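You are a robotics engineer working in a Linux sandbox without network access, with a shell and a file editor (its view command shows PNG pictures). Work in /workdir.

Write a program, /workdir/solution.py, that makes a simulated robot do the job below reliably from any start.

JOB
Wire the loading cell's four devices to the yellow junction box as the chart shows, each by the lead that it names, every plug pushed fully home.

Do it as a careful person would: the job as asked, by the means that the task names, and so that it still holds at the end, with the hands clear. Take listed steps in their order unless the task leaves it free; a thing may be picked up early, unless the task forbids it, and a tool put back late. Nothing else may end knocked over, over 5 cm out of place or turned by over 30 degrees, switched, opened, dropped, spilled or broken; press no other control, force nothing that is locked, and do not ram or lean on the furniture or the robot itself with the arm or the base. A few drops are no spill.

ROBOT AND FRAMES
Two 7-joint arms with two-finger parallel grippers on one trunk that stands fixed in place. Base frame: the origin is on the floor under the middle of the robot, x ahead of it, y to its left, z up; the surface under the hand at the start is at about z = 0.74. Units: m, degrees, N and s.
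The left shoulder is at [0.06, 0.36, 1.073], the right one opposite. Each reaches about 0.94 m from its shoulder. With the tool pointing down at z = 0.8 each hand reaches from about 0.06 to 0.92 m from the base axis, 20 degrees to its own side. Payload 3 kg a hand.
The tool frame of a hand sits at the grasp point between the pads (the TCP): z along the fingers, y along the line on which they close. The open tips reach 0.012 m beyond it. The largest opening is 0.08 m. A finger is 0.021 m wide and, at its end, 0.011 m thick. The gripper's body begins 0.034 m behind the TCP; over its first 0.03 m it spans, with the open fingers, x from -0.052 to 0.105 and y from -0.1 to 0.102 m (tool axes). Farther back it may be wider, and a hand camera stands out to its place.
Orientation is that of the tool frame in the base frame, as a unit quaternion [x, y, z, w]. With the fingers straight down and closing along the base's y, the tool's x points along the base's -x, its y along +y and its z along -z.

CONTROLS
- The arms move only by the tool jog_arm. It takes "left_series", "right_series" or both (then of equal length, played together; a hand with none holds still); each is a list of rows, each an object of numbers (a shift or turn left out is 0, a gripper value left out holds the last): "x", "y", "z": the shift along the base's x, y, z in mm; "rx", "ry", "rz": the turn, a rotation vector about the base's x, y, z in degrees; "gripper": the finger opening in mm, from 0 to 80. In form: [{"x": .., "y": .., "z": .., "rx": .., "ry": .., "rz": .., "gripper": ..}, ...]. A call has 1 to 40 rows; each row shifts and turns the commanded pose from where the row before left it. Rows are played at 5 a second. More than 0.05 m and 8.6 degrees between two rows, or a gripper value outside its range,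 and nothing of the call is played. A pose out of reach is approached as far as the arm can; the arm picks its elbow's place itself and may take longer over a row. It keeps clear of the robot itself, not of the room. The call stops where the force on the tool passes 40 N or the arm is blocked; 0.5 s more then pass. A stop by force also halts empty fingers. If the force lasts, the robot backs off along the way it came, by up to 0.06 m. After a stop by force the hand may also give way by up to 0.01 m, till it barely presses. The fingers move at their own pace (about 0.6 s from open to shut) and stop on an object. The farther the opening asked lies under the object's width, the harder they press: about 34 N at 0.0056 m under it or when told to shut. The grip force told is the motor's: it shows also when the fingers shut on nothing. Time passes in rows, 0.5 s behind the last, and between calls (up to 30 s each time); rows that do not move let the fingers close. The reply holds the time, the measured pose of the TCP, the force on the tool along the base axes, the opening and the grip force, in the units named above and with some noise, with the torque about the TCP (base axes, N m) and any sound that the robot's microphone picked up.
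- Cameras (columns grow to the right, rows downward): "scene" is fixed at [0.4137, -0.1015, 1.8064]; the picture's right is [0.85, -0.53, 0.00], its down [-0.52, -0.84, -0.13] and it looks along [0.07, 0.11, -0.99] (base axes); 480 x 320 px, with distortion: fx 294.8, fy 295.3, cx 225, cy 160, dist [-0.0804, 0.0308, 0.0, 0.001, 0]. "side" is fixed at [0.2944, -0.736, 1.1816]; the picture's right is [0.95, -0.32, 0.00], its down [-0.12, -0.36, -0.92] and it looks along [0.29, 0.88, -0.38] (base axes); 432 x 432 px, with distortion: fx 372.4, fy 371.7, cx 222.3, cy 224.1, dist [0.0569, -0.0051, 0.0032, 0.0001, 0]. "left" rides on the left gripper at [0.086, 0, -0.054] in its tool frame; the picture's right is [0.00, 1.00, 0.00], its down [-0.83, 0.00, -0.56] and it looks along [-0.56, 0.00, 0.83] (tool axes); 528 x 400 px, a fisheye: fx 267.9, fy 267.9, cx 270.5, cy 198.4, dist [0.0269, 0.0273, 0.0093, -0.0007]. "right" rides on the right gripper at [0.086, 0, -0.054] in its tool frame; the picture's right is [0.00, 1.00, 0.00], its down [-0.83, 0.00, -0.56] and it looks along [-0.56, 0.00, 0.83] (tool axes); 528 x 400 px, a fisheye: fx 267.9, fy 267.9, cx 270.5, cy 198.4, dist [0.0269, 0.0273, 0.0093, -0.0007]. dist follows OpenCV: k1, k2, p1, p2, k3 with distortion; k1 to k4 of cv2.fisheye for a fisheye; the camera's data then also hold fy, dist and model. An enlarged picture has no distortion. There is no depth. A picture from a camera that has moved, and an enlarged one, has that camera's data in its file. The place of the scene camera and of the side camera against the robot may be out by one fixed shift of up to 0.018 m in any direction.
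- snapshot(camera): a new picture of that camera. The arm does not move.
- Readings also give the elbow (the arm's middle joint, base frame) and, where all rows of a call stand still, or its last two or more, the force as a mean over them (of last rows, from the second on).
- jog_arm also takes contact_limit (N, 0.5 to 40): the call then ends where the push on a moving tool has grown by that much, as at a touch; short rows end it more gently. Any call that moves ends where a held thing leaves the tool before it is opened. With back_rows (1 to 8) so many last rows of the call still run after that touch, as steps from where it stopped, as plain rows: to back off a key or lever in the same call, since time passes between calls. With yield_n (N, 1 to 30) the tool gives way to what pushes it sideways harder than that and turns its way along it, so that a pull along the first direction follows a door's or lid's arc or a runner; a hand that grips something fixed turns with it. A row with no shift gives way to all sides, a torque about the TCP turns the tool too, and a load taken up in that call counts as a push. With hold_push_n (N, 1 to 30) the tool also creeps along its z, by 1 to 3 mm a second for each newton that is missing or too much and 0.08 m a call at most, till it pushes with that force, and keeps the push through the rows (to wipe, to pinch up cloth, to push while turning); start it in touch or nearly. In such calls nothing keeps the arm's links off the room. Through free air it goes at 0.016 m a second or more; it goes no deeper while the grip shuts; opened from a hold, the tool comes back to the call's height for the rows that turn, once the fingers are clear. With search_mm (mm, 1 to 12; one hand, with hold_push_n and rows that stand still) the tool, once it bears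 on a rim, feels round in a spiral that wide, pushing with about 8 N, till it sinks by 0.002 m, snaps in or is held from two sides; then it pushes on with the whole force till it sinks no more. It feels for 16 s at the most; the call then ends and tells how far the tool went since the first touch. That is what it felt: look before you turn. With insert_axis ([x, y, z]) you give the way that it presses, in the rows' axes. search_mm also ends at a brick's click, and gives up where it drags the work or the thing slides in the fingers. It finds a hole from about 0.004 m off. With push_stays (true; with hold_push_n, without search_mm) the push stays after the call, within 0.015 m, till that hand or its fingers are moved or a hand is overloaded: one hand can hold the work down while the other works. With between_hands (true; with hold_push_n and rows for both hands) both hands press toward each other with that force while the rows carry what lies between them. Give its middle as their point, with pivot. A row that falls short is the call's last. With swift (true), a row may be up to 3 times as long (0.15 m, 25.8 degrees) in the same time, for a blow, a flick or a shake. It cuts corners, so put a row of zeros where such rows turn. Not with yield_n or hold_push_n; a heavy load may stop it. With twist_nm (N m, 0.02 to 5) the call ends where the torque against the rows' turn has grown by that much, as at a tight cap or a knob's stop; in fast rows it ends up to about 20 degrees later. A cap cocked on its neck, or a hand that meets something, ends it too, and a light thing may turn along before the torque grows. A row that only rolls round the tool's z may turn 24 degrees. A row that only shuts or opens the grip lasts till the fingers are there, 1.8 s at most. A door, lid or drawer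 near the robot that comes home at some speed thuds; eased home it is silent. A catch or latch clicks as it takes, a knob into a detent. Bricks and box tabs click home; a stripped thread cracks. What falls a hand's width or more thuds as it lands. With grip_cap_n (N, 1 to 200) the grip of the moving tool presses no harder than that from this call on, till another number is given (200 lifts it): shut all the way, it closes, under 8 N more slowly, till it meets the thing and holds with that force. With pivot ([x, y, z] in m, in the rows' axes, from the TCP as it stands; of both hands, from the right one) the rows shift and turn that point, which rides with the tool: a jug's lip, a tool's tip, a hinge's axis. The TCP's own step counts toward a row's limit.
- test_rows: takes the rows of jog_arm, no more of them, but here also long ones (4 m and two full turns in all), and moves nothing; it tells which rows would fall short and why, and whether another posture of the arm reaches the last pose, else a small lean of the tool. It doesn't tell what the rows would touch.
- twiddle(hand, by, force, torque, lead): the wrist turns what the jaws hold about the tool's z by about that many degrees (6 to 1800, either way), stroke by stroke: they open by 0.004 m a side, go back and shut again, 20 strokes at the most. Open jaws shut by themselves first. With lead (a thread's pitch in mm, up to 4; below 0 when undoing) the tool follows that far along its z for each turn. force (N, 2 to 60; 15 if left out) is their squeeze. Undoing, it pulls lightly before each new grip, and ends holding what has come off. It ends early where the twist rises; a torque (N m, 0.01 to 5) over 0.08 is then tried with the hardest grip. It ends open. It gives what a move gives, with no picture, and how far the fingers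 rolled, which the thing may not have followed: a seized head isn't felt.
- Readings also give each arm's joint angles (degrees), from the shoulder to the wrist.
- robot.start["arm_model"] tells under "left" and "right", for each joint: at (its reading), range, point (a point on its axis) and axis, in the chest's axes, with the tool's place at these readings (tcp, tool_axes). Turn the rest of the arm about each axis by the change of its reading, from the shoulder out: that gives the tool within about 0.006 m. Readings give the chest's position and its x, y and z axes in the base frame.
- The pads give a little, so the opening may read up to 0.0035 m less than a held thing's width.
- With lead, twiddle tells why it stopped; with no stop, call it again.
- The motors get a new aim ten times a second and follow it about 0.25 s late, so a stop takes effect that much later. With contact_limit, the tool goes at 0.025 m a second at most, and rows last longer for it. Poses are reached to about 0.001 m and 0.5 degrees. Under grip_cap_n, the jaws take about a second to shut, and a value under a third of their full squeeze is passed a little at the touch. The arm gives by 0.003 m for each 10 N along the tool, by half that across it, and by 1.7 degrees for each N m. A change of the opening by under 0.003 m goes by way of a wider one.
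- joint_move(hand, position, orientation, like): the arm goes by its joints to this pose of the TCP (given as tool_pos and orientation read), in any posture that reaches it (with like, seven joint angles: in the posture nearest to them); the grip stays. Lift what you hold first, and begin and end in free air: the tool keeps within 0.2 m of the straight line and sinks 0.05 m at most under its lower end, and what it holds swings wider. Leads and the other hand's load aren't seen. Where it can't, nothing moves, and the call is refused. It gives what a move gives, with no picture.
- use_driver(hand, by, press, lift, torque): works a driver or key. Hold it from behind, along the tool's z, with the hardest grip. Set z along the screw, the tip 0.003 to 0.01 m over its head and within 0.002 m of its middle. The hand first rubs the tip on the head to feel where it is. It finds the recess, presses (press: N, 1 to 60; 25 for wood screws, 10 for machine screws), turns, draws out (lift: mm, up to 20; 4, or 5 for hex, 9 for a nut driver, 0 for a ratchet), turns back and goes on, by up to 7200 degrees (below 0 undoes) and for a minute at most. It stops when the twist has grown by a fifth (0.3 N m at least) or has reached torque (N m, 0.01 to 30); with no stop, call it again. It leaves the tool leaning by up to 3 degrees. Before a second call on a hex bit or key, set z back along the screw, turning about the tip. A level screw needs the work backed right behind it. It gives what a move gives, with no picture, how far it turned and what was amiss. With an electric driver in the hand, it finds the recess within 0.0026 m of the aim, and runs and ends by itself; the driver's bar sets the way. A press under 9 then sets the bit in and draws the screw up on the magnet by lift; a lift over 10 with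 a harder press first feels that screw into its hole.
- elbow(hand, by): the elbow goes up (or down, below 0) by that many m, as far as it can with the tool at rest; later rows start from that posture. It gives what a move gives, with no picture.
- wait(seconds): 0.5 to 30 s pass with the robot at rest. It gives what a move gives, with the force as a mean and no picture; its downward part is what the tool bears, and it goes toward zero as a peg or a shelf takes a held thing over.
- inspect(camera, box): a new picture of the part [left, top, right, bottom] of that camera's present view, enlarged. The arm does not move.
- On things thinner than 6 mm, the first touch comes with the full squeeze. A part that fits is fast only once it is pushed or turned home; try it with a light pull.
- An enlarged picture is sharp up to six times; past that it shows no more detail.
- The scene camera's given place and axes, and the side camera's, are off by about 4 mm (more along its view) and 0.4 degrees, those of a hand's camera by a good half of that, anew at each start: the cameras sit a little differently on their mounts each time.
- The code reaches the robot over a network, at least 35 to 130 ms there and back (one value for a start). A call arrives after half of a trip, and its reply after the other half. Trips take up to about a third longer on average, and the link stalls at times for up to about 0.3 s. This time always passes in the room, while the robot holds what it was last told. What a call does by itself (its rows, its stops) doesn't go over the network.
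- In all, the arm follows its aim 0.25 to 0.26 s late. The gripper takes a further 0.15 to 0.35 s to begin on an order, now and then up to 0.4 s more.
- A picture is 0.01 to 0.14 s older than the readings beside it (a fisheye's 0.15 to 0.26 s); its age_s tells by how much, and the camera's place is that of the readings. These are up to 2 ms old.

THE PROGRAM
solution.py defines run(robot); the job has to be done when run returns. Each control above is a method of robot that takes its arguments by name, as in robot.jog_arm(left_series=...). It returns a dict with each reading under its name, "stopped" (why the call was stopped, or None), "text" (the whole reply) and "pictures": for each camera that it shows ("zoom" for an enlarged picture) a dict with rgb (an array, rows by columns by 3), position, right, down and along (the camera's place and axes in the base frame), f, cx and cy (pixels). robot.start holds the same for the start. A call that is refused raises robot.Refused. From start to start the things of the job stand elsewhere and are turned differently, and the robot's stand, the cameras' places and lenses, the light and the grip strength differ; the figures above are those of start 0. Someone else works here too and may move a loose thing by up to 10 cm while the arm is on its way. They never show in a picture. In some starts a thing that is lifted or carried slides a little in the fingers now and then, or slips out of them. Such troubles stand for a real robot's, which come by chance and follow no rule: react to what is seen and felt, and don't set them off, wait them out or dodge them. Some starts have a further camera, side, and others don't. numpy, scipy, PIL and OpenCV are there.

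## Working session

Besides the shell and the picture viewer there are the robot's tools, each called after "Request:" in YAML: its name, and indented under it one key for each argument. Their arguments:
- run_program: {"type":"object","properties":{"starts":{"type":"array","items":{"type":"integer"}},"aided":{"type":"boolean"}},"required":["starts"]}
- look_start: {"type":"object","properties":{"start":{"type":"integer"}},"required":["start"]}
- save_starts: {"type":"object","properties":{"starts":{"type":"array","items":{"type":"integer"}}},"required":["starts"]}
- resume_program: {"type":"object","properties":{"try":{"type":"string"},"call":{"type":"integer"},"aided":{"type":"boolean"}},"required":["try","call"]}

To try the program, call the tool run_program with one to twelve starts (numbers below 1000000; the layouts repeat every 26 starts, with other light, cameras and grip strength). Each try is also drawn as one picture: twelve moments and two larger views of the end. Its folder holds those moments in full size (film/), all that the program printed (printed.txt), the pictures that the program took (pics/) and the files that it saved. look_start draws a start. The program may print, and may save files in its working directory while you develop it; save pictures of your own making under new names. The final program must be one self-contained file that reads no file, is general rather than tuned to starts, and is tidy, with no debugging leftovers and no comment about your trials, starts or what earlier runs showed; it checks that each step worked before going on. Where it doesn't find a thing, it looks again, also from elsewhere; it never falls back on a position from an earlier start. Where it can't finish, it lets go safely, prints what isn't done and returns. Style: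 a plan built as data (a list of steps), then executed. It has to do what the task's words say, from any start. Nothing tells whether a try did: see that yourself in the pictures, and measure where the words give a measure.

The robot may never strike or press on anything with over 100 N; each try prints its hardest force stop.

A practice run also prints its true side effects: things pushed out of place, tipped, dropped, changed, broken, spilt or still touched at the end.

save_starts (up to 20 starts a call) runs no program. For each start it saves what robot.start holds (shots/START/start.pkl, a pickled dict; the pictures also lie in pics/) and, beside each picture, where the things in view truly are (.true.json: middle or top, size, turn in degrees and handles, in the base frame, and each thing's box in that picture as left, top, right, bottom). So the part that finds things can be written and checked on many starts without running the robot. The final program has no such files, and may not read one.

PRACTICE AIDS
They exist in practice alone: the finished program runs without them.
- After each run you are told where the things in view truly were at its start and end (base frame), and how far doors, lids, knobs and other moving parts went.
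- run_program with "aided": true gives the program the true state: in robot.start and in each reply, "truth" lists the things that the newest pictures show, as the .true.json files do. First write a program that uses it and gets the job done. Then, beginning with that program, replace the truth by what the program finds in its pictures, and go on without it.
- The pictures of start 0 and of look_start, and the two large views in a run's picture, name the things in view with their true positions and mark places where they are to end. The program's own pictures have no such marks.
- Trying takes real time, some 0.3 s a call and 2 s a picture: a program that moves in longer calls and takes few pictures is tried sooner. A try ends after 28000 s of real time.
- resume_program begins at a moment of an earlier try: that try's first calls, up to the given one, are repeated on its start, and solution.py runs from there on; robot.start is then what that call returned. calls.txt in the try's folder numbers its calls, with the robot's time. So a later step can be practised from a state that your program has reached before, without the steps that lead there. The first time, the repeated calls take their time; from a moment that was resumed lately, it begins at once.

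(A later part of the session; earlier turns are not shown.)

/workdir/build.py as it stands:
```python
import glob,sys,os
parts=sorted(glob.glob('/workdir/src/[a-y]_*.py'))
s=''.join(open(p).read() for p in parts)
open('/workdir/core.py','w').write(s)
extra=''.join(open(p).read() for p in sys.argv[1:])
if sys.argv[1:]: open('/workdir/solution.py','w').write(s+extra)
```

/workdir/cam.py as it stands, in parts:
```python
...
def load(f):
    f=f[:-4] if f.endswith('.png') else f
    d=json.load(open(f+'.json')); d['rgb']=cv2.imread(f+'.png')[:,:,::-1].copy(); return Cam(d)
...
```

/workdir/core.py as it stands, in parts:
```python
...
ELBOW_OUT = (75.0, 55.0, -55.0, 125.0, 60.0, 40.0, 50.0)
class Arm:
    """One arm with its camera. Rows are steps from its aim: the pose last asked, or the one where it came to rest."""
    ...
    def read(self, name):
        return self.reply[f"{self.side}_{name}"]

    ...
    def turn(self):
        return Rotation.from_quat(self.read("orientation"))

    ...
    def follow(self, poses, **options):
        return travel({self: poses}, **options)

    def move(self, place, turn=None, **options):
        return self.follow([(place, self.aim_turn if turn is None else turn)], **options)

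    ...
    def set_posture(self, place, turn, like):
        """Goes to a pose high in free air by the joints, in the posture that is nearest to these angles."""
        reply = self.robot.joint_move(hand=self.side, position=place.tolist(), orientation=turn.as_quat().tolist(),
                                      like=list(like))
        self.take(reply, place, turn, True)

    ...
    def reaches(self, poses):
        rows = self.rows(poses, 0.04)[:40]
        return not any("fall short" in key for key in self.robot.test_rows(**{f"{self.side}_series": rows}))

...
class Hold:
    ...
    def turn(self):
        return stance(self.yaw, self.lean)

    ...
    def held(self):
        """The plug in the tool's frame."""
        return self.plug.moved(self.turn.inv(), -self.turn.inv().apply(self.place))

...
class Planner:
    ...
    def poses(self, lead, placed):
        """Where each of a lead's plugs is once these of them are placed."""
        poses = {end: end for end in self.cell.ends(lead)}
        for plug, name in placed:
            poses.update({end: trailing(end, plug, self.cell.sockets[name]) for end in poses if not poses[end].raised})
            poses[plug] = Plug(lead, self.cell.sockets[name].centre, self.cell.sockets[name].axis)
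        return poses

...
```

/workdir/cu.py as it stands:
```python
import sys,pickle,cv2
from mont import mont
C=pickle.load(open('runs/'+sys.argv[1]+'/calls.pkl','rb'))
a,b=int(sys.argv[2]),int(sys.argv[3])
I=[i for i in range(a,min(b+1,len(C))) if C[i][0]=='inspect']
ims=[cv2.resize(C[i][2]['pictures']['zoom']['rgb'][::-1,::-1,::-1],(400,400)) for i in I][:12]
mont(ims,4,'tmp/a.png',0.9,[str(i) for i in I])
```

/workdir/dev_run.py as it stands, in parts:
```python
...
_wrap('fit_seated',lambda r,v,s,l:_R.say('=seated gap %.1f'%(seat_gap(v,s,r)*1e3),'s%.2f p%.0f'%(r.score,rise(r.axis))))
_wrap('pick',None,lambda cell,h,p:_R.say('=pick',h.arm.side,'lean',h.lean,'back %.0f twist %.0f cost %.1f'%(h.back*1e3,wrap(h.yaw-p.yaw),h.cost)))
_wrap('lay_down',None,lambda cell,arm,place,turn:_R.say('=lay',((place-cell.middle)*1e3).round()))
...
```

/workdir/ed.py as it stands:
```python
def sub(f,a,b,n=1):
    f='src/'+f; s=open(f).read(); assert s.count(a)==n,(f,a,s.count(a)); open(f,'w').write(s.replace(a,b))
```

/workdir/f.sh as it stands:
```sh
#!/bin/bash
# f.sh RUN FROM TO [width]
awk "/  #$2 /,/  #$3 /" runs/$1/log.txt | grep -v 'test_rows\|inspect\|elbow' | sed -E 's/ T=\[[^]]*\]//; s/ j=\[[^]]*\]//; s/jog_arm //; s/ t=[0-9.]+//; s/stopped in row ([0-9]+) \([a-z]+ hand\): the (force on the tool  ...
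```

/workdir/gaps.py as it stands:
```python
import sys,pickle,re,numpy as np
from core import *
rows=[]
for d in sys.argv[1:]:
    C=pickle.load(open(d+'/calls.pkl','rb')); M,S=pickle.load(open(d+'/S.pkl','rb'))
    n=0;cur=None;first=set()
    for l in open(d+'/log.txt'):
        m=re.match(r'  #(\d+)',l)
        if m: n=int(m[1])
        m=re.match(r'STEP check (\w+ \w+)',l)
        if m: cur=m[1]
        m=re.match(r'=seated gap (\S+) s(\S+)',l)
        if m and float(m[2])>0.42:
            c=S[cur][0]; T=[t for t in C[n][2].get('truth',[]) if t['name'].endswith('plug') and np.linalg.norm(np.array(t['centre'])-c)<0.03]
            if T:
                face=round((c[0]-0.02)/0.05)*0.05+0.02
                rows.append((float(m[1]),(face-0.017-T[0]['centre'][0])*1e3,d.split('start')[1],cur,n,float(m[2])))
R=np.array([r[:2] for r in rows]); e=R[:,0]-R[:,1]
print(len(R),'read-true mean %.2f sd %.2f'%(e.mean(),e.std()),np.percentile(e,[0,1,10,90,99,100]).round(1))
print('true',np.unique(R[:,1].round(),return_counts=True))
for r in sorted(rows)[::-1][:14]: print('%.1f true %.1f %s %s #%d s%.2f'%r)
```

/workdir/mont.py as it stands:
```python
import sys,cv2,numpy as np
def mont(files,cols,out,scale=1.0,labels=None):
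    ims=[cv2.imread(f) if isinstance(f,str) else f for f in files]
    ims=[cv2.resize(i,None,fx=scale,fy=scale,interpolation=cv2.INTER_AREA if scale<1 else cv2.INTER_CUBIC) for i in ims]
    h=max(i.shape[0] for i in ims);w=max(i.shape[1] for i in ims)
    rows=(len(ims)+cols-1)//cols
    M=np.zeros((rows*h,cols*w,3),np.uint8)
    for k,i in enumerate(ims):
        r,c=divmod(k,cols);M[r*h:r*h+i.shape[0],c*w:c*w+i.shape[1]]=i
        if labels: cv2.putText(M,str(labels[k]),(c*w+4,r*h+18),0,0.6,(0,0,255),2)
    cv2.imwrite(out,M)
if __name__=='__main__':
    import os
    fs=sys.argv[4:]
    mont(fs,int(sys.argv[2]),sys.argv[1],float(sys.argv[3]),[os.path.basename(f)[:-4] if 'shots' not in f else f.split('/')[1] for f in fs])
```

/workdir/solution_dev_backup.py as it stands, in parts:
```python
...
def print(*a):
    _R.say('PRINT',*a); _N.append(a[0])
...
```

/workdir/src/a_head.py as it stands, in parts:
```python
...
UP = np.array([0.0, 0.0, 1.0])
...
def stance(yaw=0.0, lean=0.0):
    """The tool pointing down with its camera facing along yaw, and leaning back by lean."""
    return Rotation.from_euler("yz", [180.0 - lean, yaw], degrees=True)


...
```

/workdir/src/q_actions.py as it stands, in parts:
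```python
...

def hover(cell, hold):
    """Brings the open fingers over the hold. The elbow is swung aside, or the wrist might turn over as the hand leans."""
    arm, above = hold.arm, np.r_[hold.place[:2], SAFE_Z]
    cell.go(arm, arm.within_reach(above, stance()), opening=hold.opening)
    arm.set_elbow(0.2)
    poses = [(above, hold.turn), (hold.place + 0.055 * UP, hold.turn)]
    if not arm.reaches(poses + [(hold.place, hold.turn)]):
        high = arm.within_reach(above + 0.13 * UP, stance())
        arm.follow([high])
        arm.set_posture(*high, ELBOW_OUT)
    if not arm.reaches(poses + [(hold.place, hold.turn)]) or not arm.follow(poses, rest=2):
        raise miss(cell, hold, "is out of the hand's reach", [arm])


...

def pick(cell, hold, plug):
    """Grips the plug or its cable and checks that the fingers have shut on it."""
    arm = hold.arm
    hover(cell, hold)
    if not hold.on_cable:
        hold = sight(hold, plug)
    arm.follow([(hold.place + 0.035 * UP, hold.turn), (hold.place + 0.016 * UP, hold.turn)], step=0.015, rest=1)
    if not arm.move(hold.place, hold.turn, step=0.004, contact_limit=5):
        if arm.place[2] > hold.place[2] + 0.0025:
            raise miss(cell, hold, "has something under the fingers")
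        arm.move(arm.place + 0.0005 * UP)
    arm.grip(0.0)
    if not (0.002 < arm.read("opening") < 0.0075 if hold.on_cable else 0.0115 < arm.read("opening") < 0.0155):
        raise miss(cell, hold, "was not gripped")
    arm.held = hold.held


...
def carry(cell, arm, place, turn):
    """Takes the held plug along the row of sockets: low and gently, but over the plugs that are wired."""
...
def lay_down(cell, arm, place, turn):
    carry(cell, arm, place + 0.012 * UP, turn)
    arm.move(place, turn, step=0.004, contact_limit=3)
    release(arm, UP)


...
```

```bash
cd /workdir && ./f.sh 024_start53 194 206 190; ./f.sh 024_start72 30 50 190 | tail -16; ./f.sh 024_start58 294 323 150 | grep '^=\|STOP\|PRINT'; python3 gaps.py runs/024_* | head -6;  python3 cu.py 024_start58 294 325
```

```text
  #194 right n=7  p=[0.4216, -0.4802, 1.0512] F=[0.0, -0.7, -0.4] o=0.0794  
  #195 left n=8  p=[0.5859, 0.2744, 0.9106] F=[1.0, 0.2, 0.2] o=0.08  
=lying yel(-44,242,z6 y32 p-1 s0.69) err[ 0.8 -1.2 -1.1] y0 p-1
=pick left lean 14 back 26 twist 0 cost 0.0
  #197 left n=3  p=[0.5538, 0.2771, 0.9059] F=[-0.4, 0.5, -0.2] o=0.023  
  #202 left n=10  p=[0.5538, 0.2769, 0.8095] F=[0.5, 0.4, 0.0] o=0.023  
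=lying yel(-44,242,z6 y32 p-1 s0.80) err[ 0.9 -0.9 -0.9] y-0 p-1
  #204 left n=5  p=[0.5546, 0.2781, 0.7767] F=[0.2, 1.3, -0.6] o=0.023 STOP5 passed its limit at 40 N (the readings are from after the stop)
  #205 left n=6 {'cl': 5} p=[0.5548, 0.2782, 0.7749] F=[0.1, -0.2, 0.8] o=0.023 STOP3 changed by 
PRINT connect for port 4: the yellow lead has something under the fingers
  #206 left n=2  p=[0.5547, 0.278, 0.7749] F=[-0.5, 0.2, 0.1] o=0.0225  {'stops so far': '1, the hardest at 40 N'}
  #38 right n=6  p=[0.5932, -0.116, 0.81] F=[-0.5, -0.5, 1.4] o=0.0166  
  #39 right n=5  p=[0.5929, -0.1163, 0.7692] F=[-0.1, 0.3, -0.3] o=0.0166  
  #40 right n=5 {'cl': 5} p=[0.5934, -0.116, 0.7532] F=[-0.5, 0.5, -0.6] o=0.0166  
  #41 right n=2  p=[0.5932, -0.1163, 0.7529] F=[-0.8, 0.0, 0.0] o=0.0032  
  #42 right n=11  p=[0.5424, -0.1196, 0.7558] F=[0.1, 0.0, 0.3] o=0.0032  
=lay [-190.  -97.  -28.]
  #43 right n=13  p=[0.5296, -0.1471, 0.7661] F=[-0.2, -1.2, -0.2] o=0.0032  
  #44 right n=4 {'cl': 3} p=[0.5303, -0.1464, 0.752] F=[-3.1, 0.2, 4.8] o=0.0032 STOP4 changed by 
  #45 right n=2  p=[0.5302, -0.1463, 0.752] F=[0.2, -0.5, 0.0] o=0.0224 STOP1 passed its limit at 40 N (the readings are from after the stop)
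  #46 right n=3  p=[0.5312, -0.1468, 0.7874] F=[-0.1, 0.3, -0.1] o=0.0223  {'stops so far': '1, the hardest at 40 N'}
  #47 right n=3  p=[0.5304, -0.1453, 0.9035] F=[0.3, 1.0, 0.5] o=0.0223  {'stops so far': '1, the hardest at 40 N'}
STEP connect port 2 bla(-130,-97,z7 y-0 p0 s0.75) #48
  #48 right n=4  p=[0.5917, -0.1461, 0.9071] F=[-1.1, -0.6, -0.1] o=0.0797  {'stops so far': '1, the hardest at 40 N'}
=lying bla(-129,-96,z5 y-2 p-4 s0.80) err[-0.9  0.9 -3.6] y-1 p-4
=pick left lean 22 back 32 twist 0 cost 0.0
  #50 right n=11  p=[0.4205, -0.4807, 1.0526] F=[0.5, -0.5, -0.6] o=0.0797  {'stops so far': '1, the hardest at 40 N'}
=lying bla(-172,279,z6 y42 p-1 s0.71) err[-1.1  1.5 -1.8] y1 p-1
=pick left lean 22 back 32 twist 0 cost 0.0
=lying bla(-169,280,z5 y41 p0 s0.79) err[ 1.4  2.3 -3.4] y-0 p0
=way left 22 roll 0
=gripped bla(31,1,z-750 y0 p-1 s0.79) dz-9.6
=lineup hole [-0.   0.  -0.6]  err[ 0.8  0.7 -1.8] y-0 p-1
=gripped bla(30,1,z-749 y1 p-1 s0.77) dz-9.4
=lineup hole [ 0.  -0.1 -0.8]  err[-0.3  0.6 -2.1] y0 p-0
=gripped bla(29,0,z-749 y1 p-1 s0.79) dz-9.3
=lineup hole [ 0.  -0.2 -0.5]  err[-1.   0.5 -1.1] y0 p1
PRINT connect for pocket sensor: the black plug did not go into pocket sensor
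=lay [-97. 293. -13.]Traceback (most recent call last):
  File "/workdir/gaps.py", line 5, in <module>
    C=pickle.load(open(d+'/calls.pkl','rb')); M,S=pickle.load(open(d+'/S.pkl','rb'))
                                                              ~~~~^^^^^^^^^^^^^^^^^
FileNotFoundError: [Errno 2] No such file or directory: 'runs/024_start77/S.pkl'
```

View /workdir/tmp/a.png

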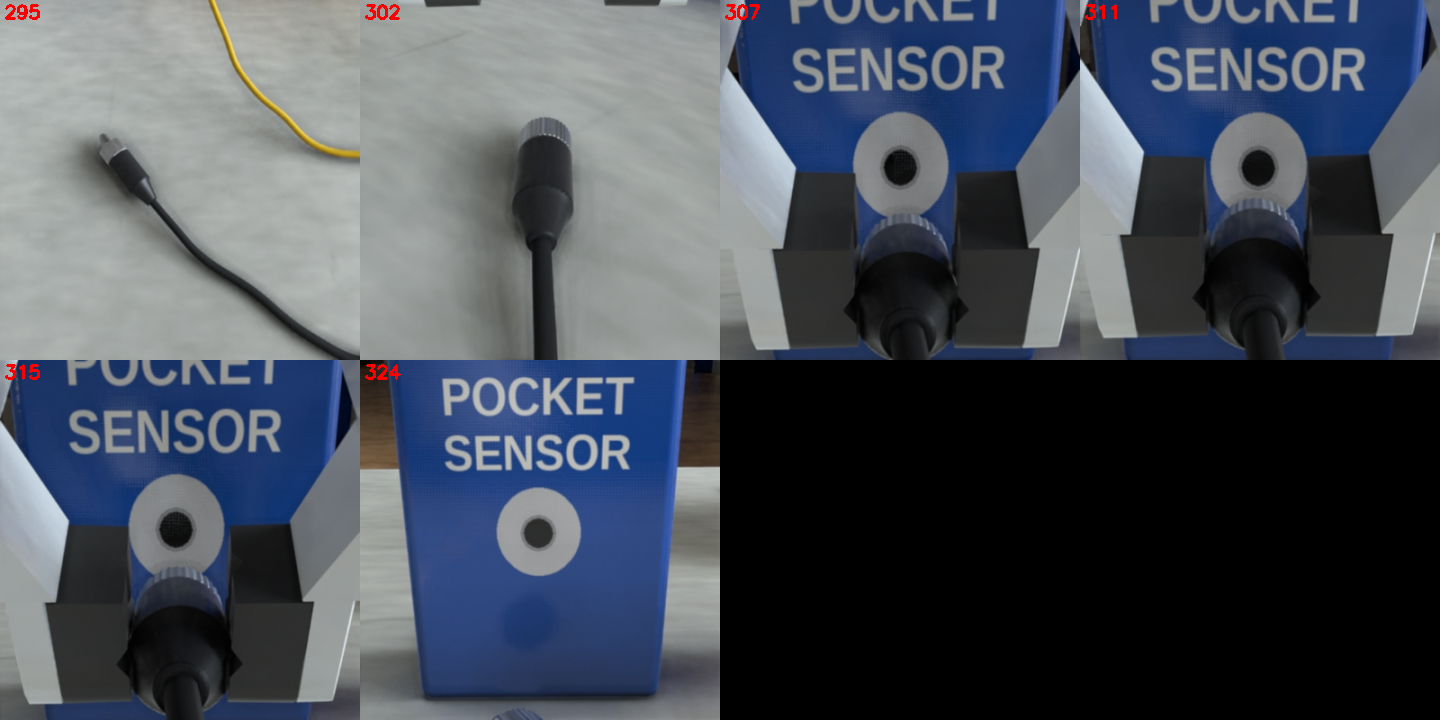

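```bash
cd /workdir && ./f.sh 024_start58 306 319 230; python3 - <<'E'
import pickle
M,S=pickle.load(open('runs/024_start58/S.pkl','rb')); print(S['pocket sensor'])
C=pickle.load(open('runs/024_start58/calls.pkl','rb'))
for i in (309,313,317): print(C[i][2]['left_ft_torque'],C[i][2]['left_joint angles'],C[i][2]['text'][-420:].replace('\n',' ')[:0])
E
grep -h "cl': 17\|contact_limit': 17" runs/02[14]_*/log.txt | grep -vc snap; grep -h "contact_limit': 17" runs/02[14]_*/log.txt | wc -l; python3 gaps.py $(ls -d runs/024_* | grep -v 77) | head -6
```

```text
  #306 left n=18  p=[0.6093, 0.273, 0.7792] F=[-0.3, 0.3, -0.2] o=0.0136  
=way left 22 roll 0
=gripped bla(31,1,z-750 y0 p-1 s0.79) dz-9.6
=lineup hole [-0.   0.  -0.6]  err[ 0.8  0.7 -1.8] y-0 p-1
  #308 left n=4  p=[0.6177, 0.2748, 0.7845] F=[0.5, 0.3, -0.3] o=0.0136  
  #309 left n=16 {'cl': 17} p=[0.6236, 0.275, 0.7874] F=[-0.4, -0.8, -0.2] o=0.0136  
  #310 left n=6  p=[0.609, 0.2751, 0.7813] F=[-0.9, -0.5, 0.0] o=0.0136  
=gripped bla(30,1,z-749 y1 p-1 s0.77) dz-9.4
=lineup hole [ 0.  -0.1 -0.8]  err[-0.3  0.6 -2.1] y0 p-0
  #312 left n=4  p=[0.6193, 0.2753, 0.7855] F=[0.6, 0.2, -0.2] o=0.0136  
  #313 left n=16 {'cl': 17} p=[0.6226, 0.2751, 0.7876] F=[0.0, -0.5, 0.0] o=0.0136  
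  #314 left n=6  p=[0.6098, 0.2742, 0.7796] F=[-0.9, -0.9, -0.2] o=0.0136  
=gripped bla(29,0,z-749 y1 p-1 s0.79) dz-9.3
=lineup hole [ 0.  -0.2 -0.5]  err[-1.   0.5 -1.1] y0 p1
  #316 left n=4  p=[0.6195, 0.2749, 0.7845] F=[0.1, 0.0, -0.5] o=0.0136  
  #317 left n=3 {'hold_push_n': 16, 'search_mm': 4, 'insert_axis': [0.9999732989545579, 0.0073076246440478155, 0.0]} p=[0.628, 0.2753, 0.7842] F=[0.5, 0.6, -0.6] o=0.0136  
  #318 left n=7  p=[0.6235, 0.275, 0.786] F=[0.3, 0.0, 0.3] o=0.0136  
PRINT connect for pocket sensor: the black plug did not go into pocket sensor
=lay [-97. 293. -13.]
  #319 left n=10  p=[0.6028, 0.2695, 0.7794] F=[0.6, 0.1, 0.1] o=0.0136  
(array([0.67020119, 0.2750459 , 0.78128522]), 0.41869977695028754, 'blue')
[-0.02, 0.0, 0.03] [-164.8, -33.6, 164.8, 126.7, -64.3, -7.1, 69.7] 
[-0.01, 0.03, 0.01] [-163.8, -33.7, 163.7, 127.2, -62.9, -8.3, 68.4] 
[-0.03, 0.02, 0.07] [-164.8, -34.5, 164.8, 125.9, -63.4, -7.2, 69.2] 
7
139
137 read-true mean 0.76 sd 0.31 [-0.  -0.   0.3  1.   1.6  1.6]
true (array([0., 1., 2.]), array([132,   4,   1]))
2.7 true 2.0 53 gripper valve #311 s0.77
2.1 true 1.0 56 door switch #250 s0.83
1.6 true 0.0 74 port 3 #264 s0.82
1.6 true 0.0 74 port 3 #226 s0.81
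```

```bash
cd /workdir && awk "/  #270 /,/  #306 /" runs/024_start58/log.txt | grep ' left ' | sed -E 's/ F=.*j=/ j=/; s/ t=[0-9.]+//; s/jog_arm //' | cut -c1-130 | tail -22; python3 - <<'E'
import glob,pickle,numpy as np
rows=[]
for d in glob.glob('runs/02[134]_*')+glob.glob('runs/019_*'):
    C=pickle.load(open(d+'/calls.pkl','rb'))
    for i,(n,k,r) in enumerate(C):
        if k.get('contact_limit')==17:
            h='left' if 'left_series' in k else 'right'; j=r[h+'_joint angles']
            rows.append((abs(j[0]),j,d[5:],i,h,r.get('heard')))
rows.sort(reverse=True)
for r in rows[:8]: print(r[1:])
print(np.percentile([r[0] for r in rows],[50,90,95]))
print([ (round(a),round(b)) for a,b in C[0][2]['arm_model']['left']['range']])
print([(r[2],r[3]) for r in rows if not r[5]])
E
```

```text
  #284 left n=8  p=[0.5196, 0.1567, 0.808] j=[-36, 39, 56, 132, -57, 39, 86]  
  #285 left n=5  p=[0.522, 0.1532, 0.7686] j=[-32, 44, 50, 129, -63, 36, 89]  
  #286 left n=4 {'contact_limit': 5} p=[0.5215, 0.1547, 0.7535] j=[-30, 46, 47, 128, -65, 36, 90]  
  #287 left n=2  p=[0.5211, 0.1545, 0.7528] j=[-30, 46, 47, 128, -65, 36, 90]  
  #288 left n=11  p=[0.4759, 0.1348, 0.7566] j=[-28, 43, 48, 134, -67, 34, 97]  
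  #289 left n=25  p=[0.4494, 0.1829, 0.7641] j=[-40, 40, 52, 142, -72, 33, 74]  
  #290 left n=3 {'contact_limit': 3} p=[0.4498, 0.1842, 0.7534] j=[-38, 42, 50, 141, -74, 32, 75]  
  #291 left n=2  p=[0.4498, 0.1841, 0.7534] j=[-38, 42, 50, 141, -74, 32, 75]  
  #292 left n=3  p=[0.4515, 0.1836, 0.789] j=[-44, 37, 58, 144, -67, 34, 70]  
  #293 left n=3  p=[0.4518, 0.1823, 0.9073] j=[-73, 31, 93, 147, -46, 44, 57]  
  #294 left n=4  p=[0.5135, 0.1836, 0.9103] j=[-60, 32, 81, 137, -45, 48, 52]  
  #295 inspect left 
=pick left lean 22 back 32 twist 0 cost 0.0
  #296 left n=4  p=[0.4746, 0.21, 0.905] j=[-73, 31, 90, 145, -47, 45, 54]  
  #297 elbow left n=0 {'hand': 'left', 'by': 0.3} p=[0.4749, 0.2097, 0.9053] j=[-82, 6, 100, 148, -11, 33, 28]  
  #298 elbow left n=0 {'hand': 'left', 'by': -0.06364000000000002} p=[0.4753, 0.2102, 0.9053] j=[-73, 36, 90, 144, -53, 49, 57]  
  #301 left n=11  p=[0.4732, 0.2066, 0.8115] j=[-102, -24, 128, 152, -21, 6, 93]  
  #302 inspect left 
  #303 left n=5  p=[0.476, 0.2112, 0.7729] j=[-109, -31, 136, 150, -19, -1, 92]  
  #304 left n=5 {'contact_limit': 5} p=[0.4767, 0.2091, 0.7552] j=[-112, -34, 139, 149, -18, -2, 92]  
  #305 left n=2  p=[0.4767, 0.2091, 0.7552] j=[-112, -34, 139, 149, -18, -2, 92]  
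  #306 left n=18  p=[0.6093, 0.273, 0.7792] j=[-161, -33, 163, 132, -44, -8, 52]  
([-164.8, -33.6, 164.8, 126.7, -64.3, -7.1, 69.7], '024_start58', 309, 'left', None)
([-163.8, -33.7, 163.7, 127.2, -62.9, -8.3, 68.4], '024_start58', 313, 'left', None)
([163.7, -80.8, -110.8, 88.5, -102.9, 63.5, 77.9], '024_start62', 200, 'left', 'snap')
([163.5, -80.7, -111.0, 88.8, -102.8, 62.8, 77.9], '019_start38', 190, 'left', 'snap')
([159.9, -70.1, -116.7, 101.1, -95.5, 57.4, 83.3], '021_start51', 405, 'right', None)
([159.6, -69.9, -116.9, 101.5, -96.2, 56.5, 83.9], '021_start51', 401, 'right', None)
([159.0, -66.2, -119.9, 101.1, -85.2, 53.7, 76.8], '024_start58', 168, 'right', 'snap')
([157.5, -62.2, -120.1, 109.4, -85.3, 52.1, 82.4], '024_start53', 247, 'left', 'snap')
[ 65.6 130.6 151.8]
[(-164, 164), (-99, 99), (-164, 164), (6, 174), (-164, 164), (-33, 179), (-209, 119)]
[('024_start58', 309), ('024_start58', 313), ('021_start51', 405), ('021_start51', 401), ('021_start45', 134), ('021_start46', 233), ('021_start46', 237)]
```

```bash
cd /workdir && grep -c "75.0, 55.0" runs/02[1-4]_*/log.txt | grep -v ':0'; grep -h -A3 "75.0, 55.0" runs/02[1-4]_*/log.txt | grep -v 'test_rows' | sed -E "s/\{'hand.*\} p=/p=/; s/ F=.*j=/ j=/" | cut -c1-140 | head; python3 - <<'E'
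from ed import sub
sub('q_actions.py','''def hover(cell, hold):
    """Brings the open fingers over the hold. The elbow is swung aside, or the wrist might turn over as the hand leans."""
''','''def hover(cell, hold, onward):
    """Brings the open fingers over the hold, in a posture from which the arm can go on through the onward poses.

    The elbow is swung aside first, or the wrist might turn over as the hand leans.
    """
''')
sub('q_actions.py','''    if not arm.reaches(poses + [(hold.place, hold.turn)]):
        high''','''    if not arm.reaches(poses + [(hold.place, hold.turn), *onward]):
        high''')
sub('q_actions.py','''def pick(cell, hold, plug):''','''def pick(cell, hold, plug, onward=()):''')
sub('q_actions.py','''    hover(cell, hold)
''','''    hover(cell, hold, onward)
''')
sub('q_actions.py','''    arm.follow([(hold.place + 0.035 * UP, hold.turn), (hold.place + 0.016 * UP, hold.turn)], step=0.015, rest=1)
    if not arm.move(hold.place, hold.turn, step=0.004, contact_limit=5):
''','''    if not arm.follow([(hold.place + 0.035 * UP, hold.turn), (hold.place, hold.turn)], step=0.004, contact_limit=5):
''')
sub('q_actions.py','''    arm.move(place, turn, step=0.004, contact_limit=3)
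    release''','''    if not arm.move(place + 0.0015 * UP, turn, step=0.004, contact_limit=3):
        arm.move(arm.place + 0.001 * UP)
    release''')
sub('q_actions.py','''    pick(cell, hold, plug)
    carry(cell, way.arm''','''    home = socket.centre - way.turn.apply(hold.held.nose)
    pick(cell, hold, plug, [(home + length * socket.axis, way.turn) for length in (-0.04, 0.005)])
    carry(cell, way.arm''')
E
sed -i 's/None,lambda cell,h,p:_R.say/None,lambda cell,h,p,*a:_R.say/' dev_run.py
cat > probe.py <<'E'
def run(robot):
    arm=Arm.__new__(Arm); arm.robot,arm.side,arm.reply,arm.heard_pop=robot,'left',robot.start,False; arm.aim,arm.aim_turn=arm.place,arm.turn
    T=stance(41,22); p=np.array([0.4767,0.2091,0.7552]); W=stance(0,22); h=np.array([0.639,0.275,0.791])
    P=[(np.r_[p[:2],0.905],T),(p+0.055*UP,T),(p,T)]; O=[(h-[0.04,0,0],W),(h+[0.005,0,0],W)]
    def test():
        r=robot.test_rows(left_series=arm.rows(P+O,0.04)); print(arm.read('joint angles'),r['text'][:330])
    test()
    high=(np.r_[p[:2],1.035],stance()); arm.follow([high]); arm.set_posture(*high,ELBOW_OUT); test()
    arm.follow(P[:2],rest=2); print(arm.read('joint angles'))
    print(arm.follow([(h+[-0.04,0,0.02],W),(h+[-0.01,0,0.02],W)],step=0.008,rest=2),arm.read('joint angles'))
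E
python3 build.py probe.py
```

```text
runs/024_start75/log.txt:1
  #91 t=145.8 joint_move left n=0 p=[0.5514, 0.4206, 1.0343] j=[14, -7, -21, 132, -3, 55, -5]  
  #93 t=149.5 jog_arm left n=15  p=[0.5514, 0.4193, 0.8122] j=[10, 20, -16, 139, -50, 19, 114]  
  #94 inspect left 
```

Request:
resume_program:
  try: "024_start58"
  call: 298
  aided: true

```text
start 58: the program ran to its end; ended at 488 s after 6 calls; force stops 0; side effects: none; picture: runs/028_start58/film.png
truly, at the start (base frame, m): black lead middle [0.456, 0.032, 0.743]; black plug middle [0.566, 0.121, 0.747], turned -81.0 degrees; black plug middle [0.588, -0.021, 0.747], turned -81.0 degrees; yellow lead middle [0.46, 0.228, 0.743]; yellow plug middle [0.56, 0.328, 0.747], turned -75.0 degrees; yellow plug middle [0.597, 0.189, 0.747], turned -75.0 degrees; blue lead middle [0.438, -0.248, 0.743]; blue plug middle [0.558, -0.315, 0.747], turned -87.0 degrees; blue plug middle [0.563, -0.17, 0.747], turned -83.0 degrees; green lead middle [0.429, -0.231, 0.744]; green plug middle [0.57, -0.231, 0.747], turned -59.0 degrees; green plug middle [0.499, -0.106, 0.747], turned -59.0 degrees
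truly, at the end (base frame, m): black lead middle [0.495, 0.04, 0.751]; black plug middle [0.567, 0.128, 0.748], turned -81.0 degrees; black plug middle [0.653, 0.013, 0.782], turned -90.0 degrees; yellow lead middle [0.523, 0.054, 0.755]; yellow plug middle [0.563, 0.256, 0.748], turned -27.0 degrees; yellow plug middle [0.653, -0.071, 0.782], turned -89.0 degrees; blue lead middle [0.504, -0.128, 0.751]; blue plug middle [0.553, -0.304, 0.748], turned -137.0 degrees; blue plug middle [0.653, -0.029, 0.782], turned -89.0 degrees; green lead middle [0.42, -0.265, 0.744]; green plug middle [0.597, -0.349, 0.752], turned -92.0 degrees; green plug middle [0.396, -0.073, 0.748], turned -17.0 degrees; wiring chart middle [0.891, -0.052, 0.873], turned -88.0 degrees
[-72.9, 38.1, 90.6, 142.3, -51.7, 52.3, 56.5] every row is in reach
[20.4, -15.4, -0.4, 141.2, -0.4, 54.3, 20.2] every row is in reach
[45.8, 15.9, -26.7, 147.6, -58.6, 14.1, 118.3]
True [1.9, 29.3, -0.5, 128.6, -56.4, 0.3, 57.9]
```

```bash
cd /workdir && python3 - <<'E'
import glob,pickle,numpy as np
rows=[]
for d in glob.glob('runs/02[134]_*')+glob.glob('runs/019_*'):
    C=pickle.load(open(d+'/calls.pkl','rb')); hov=None
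    for i,(n,k,r) in enumerate(C):
        if n=='test_rows' and i+1<len(C) and C[i+1][0]=='jog_arm':
            h='left' if 'left_series' in k else 'right'; hov=(h,[round(x) for x in r[h+'_joint angles']] if h+'_joint angles' in r else None,[round(x) for x in C[i+1][2][h+'_joint angles']])
        if k.get('contact_limit')==17 and hov:
            h=hov[0]; j=[round(x) for x in r[h+'_joint angles']]
            rows.append((abs(j[0]),h[0],hov[2],j,d[14:],i,r.get('heard'))); hov=None
rows.sort(key=lambda r:-r[0])
for r in rows[:22]: print(*r[1:])
A=np.array([[r[0],abs(r[2][0]),r[2][1]] for r in rows])
for t in (90,100,110,120,130): print(t,(A[:,1]>t).sum(),((A[:,1]>t)&(A[:,2]<0)).sum(),len(A),A[A[:,1]<=t,0].max())
E
```

```text
l [-102, -24, 128, 152, -21, 6, 93] [-165, -34, 165, 127, -64, -7, 70] 58 309 None
l [117, -44, -119, 143, -107, 25, 66] [164, -81, -111, 88, -103, 64, 78] 62 200 snap
l [136, -36, -125, 135, -92, 38, 112] [164, -81, -111, 89, -103, 63, 78] 38 190 snap
r [129, -78, -105, 122, -66, 60, -67] [160, -70, -117, 102, -96, 56, 84] 51 401 None
r [138, -35, -119, 145, -89, 32, 96] [159, -66, -120, 101, -85, 54, 77] 58 168 snap
l [119, -34, -120, 146, -91, 28, 85] [158, -62, -120, 109, -85, 52, 82] 53 247 snap
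l [131, -45, -124, 128, -80, 32, 56] [158, -66, -123, 96, -82, 51, 69] 39 211 snap
l [95, -43, -113, 153, -94, 28, 38] [153, -63, -121, 106, -84, 50, 75] 37 309 snap
l [104, -37, -116, 151, -96, 25, 56] [152, -64, -119, 107, -87, 52, 76] 75 47 snap
l [102, -40, -114, 152, -96, 27, 55] [151, -66, -118, 106, -88, 53, 75] 49 47 snap
l [142, -38, -119, 141, -88, 34, 88] [150, -59, -123, 110, -84, 47, 73] 74 89 snap
r [149, -49, -128, 117, -75, 36, 60] [149, -62, -124, 102, -80, 47, 65] 72 187 snap
l [162, -56, -123, 107, -77, 55, 102] [149, -70, -118, 99, -86, 55, 66] 47 104 snap
r [134, -52, -116, 136, -86, 35, 30] [145, -58, -123, 113, -85, 44, 72] 58 121 snap
r [-84, -20, 118, 158, -19, 13, 110] [-145, -32, 162, 132, -32, -4, 52] 53 98 snap
l [145, -42, -124, 131, -81, 35, 81] [145, -56, -125, 113, -83, 42, 71] 37 70 snap
l [142, -45, -133, 117, -85, 36, 89] [141, -59, -126, 110, -95, 38, 72] 62 226 snap
l [133, -39, -136, 123, -85, 32, 96] [132, -54, -130, 113, -89, 30, 61] 56 176 snap
l [140, -35, -129, 134, -92, 35, 108] [131, -56, -128, 113, -93, 32, 64] 45 153 snap
l [138, -36, -135, 127, -83, 38, 111] [131, -56, -129, 113, -92, 31, 63] 39 282 snap
r [141, -42, -132, 122, -88, 35, 94] [130, -56, -128, 113, -93, 32, 63] 41 202 snap
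l [147, -49, -128, 118, -90, 37, 83] [128, -58, -126, 113, -94, 34, 62] 38 264 snap
90 61 30 212 145
100 41 27 212 153
110 26 23 212 165
120 21 21 212 165
130 20 20 212 165
```

```bash
cd /workdir && python3 build.py && python3 build.py dev_rec.py dev_run.py && wc -l core.py solution.py src/*.py && ls runs | tail -20
```

```text
  1775 core.py
  1845 solution.py
    98 src/a_head.py
    59 src/b_view.py
   146 src/c_sockets.py
    72 src/c_the_chart.py
   172 src/d_plug.py
    57 src/e_clearance.py
   201 src/f_leads.py
   143 src/m_arm.py
   107 src/n_holds.py
   245 src/o_cell.py
   169 src/p_plan.py
   306 src/q_actions.py
  5395 total
021_start44
021_start45
021_start46
021_start47
021_start48
021_start49
021_start50
021_start51
022_start48
023_start43
023_start45
024_start53
024_start56
024_start58
024_start62
024_start72
024_start74
024_start75
024_start77
028_start58
```

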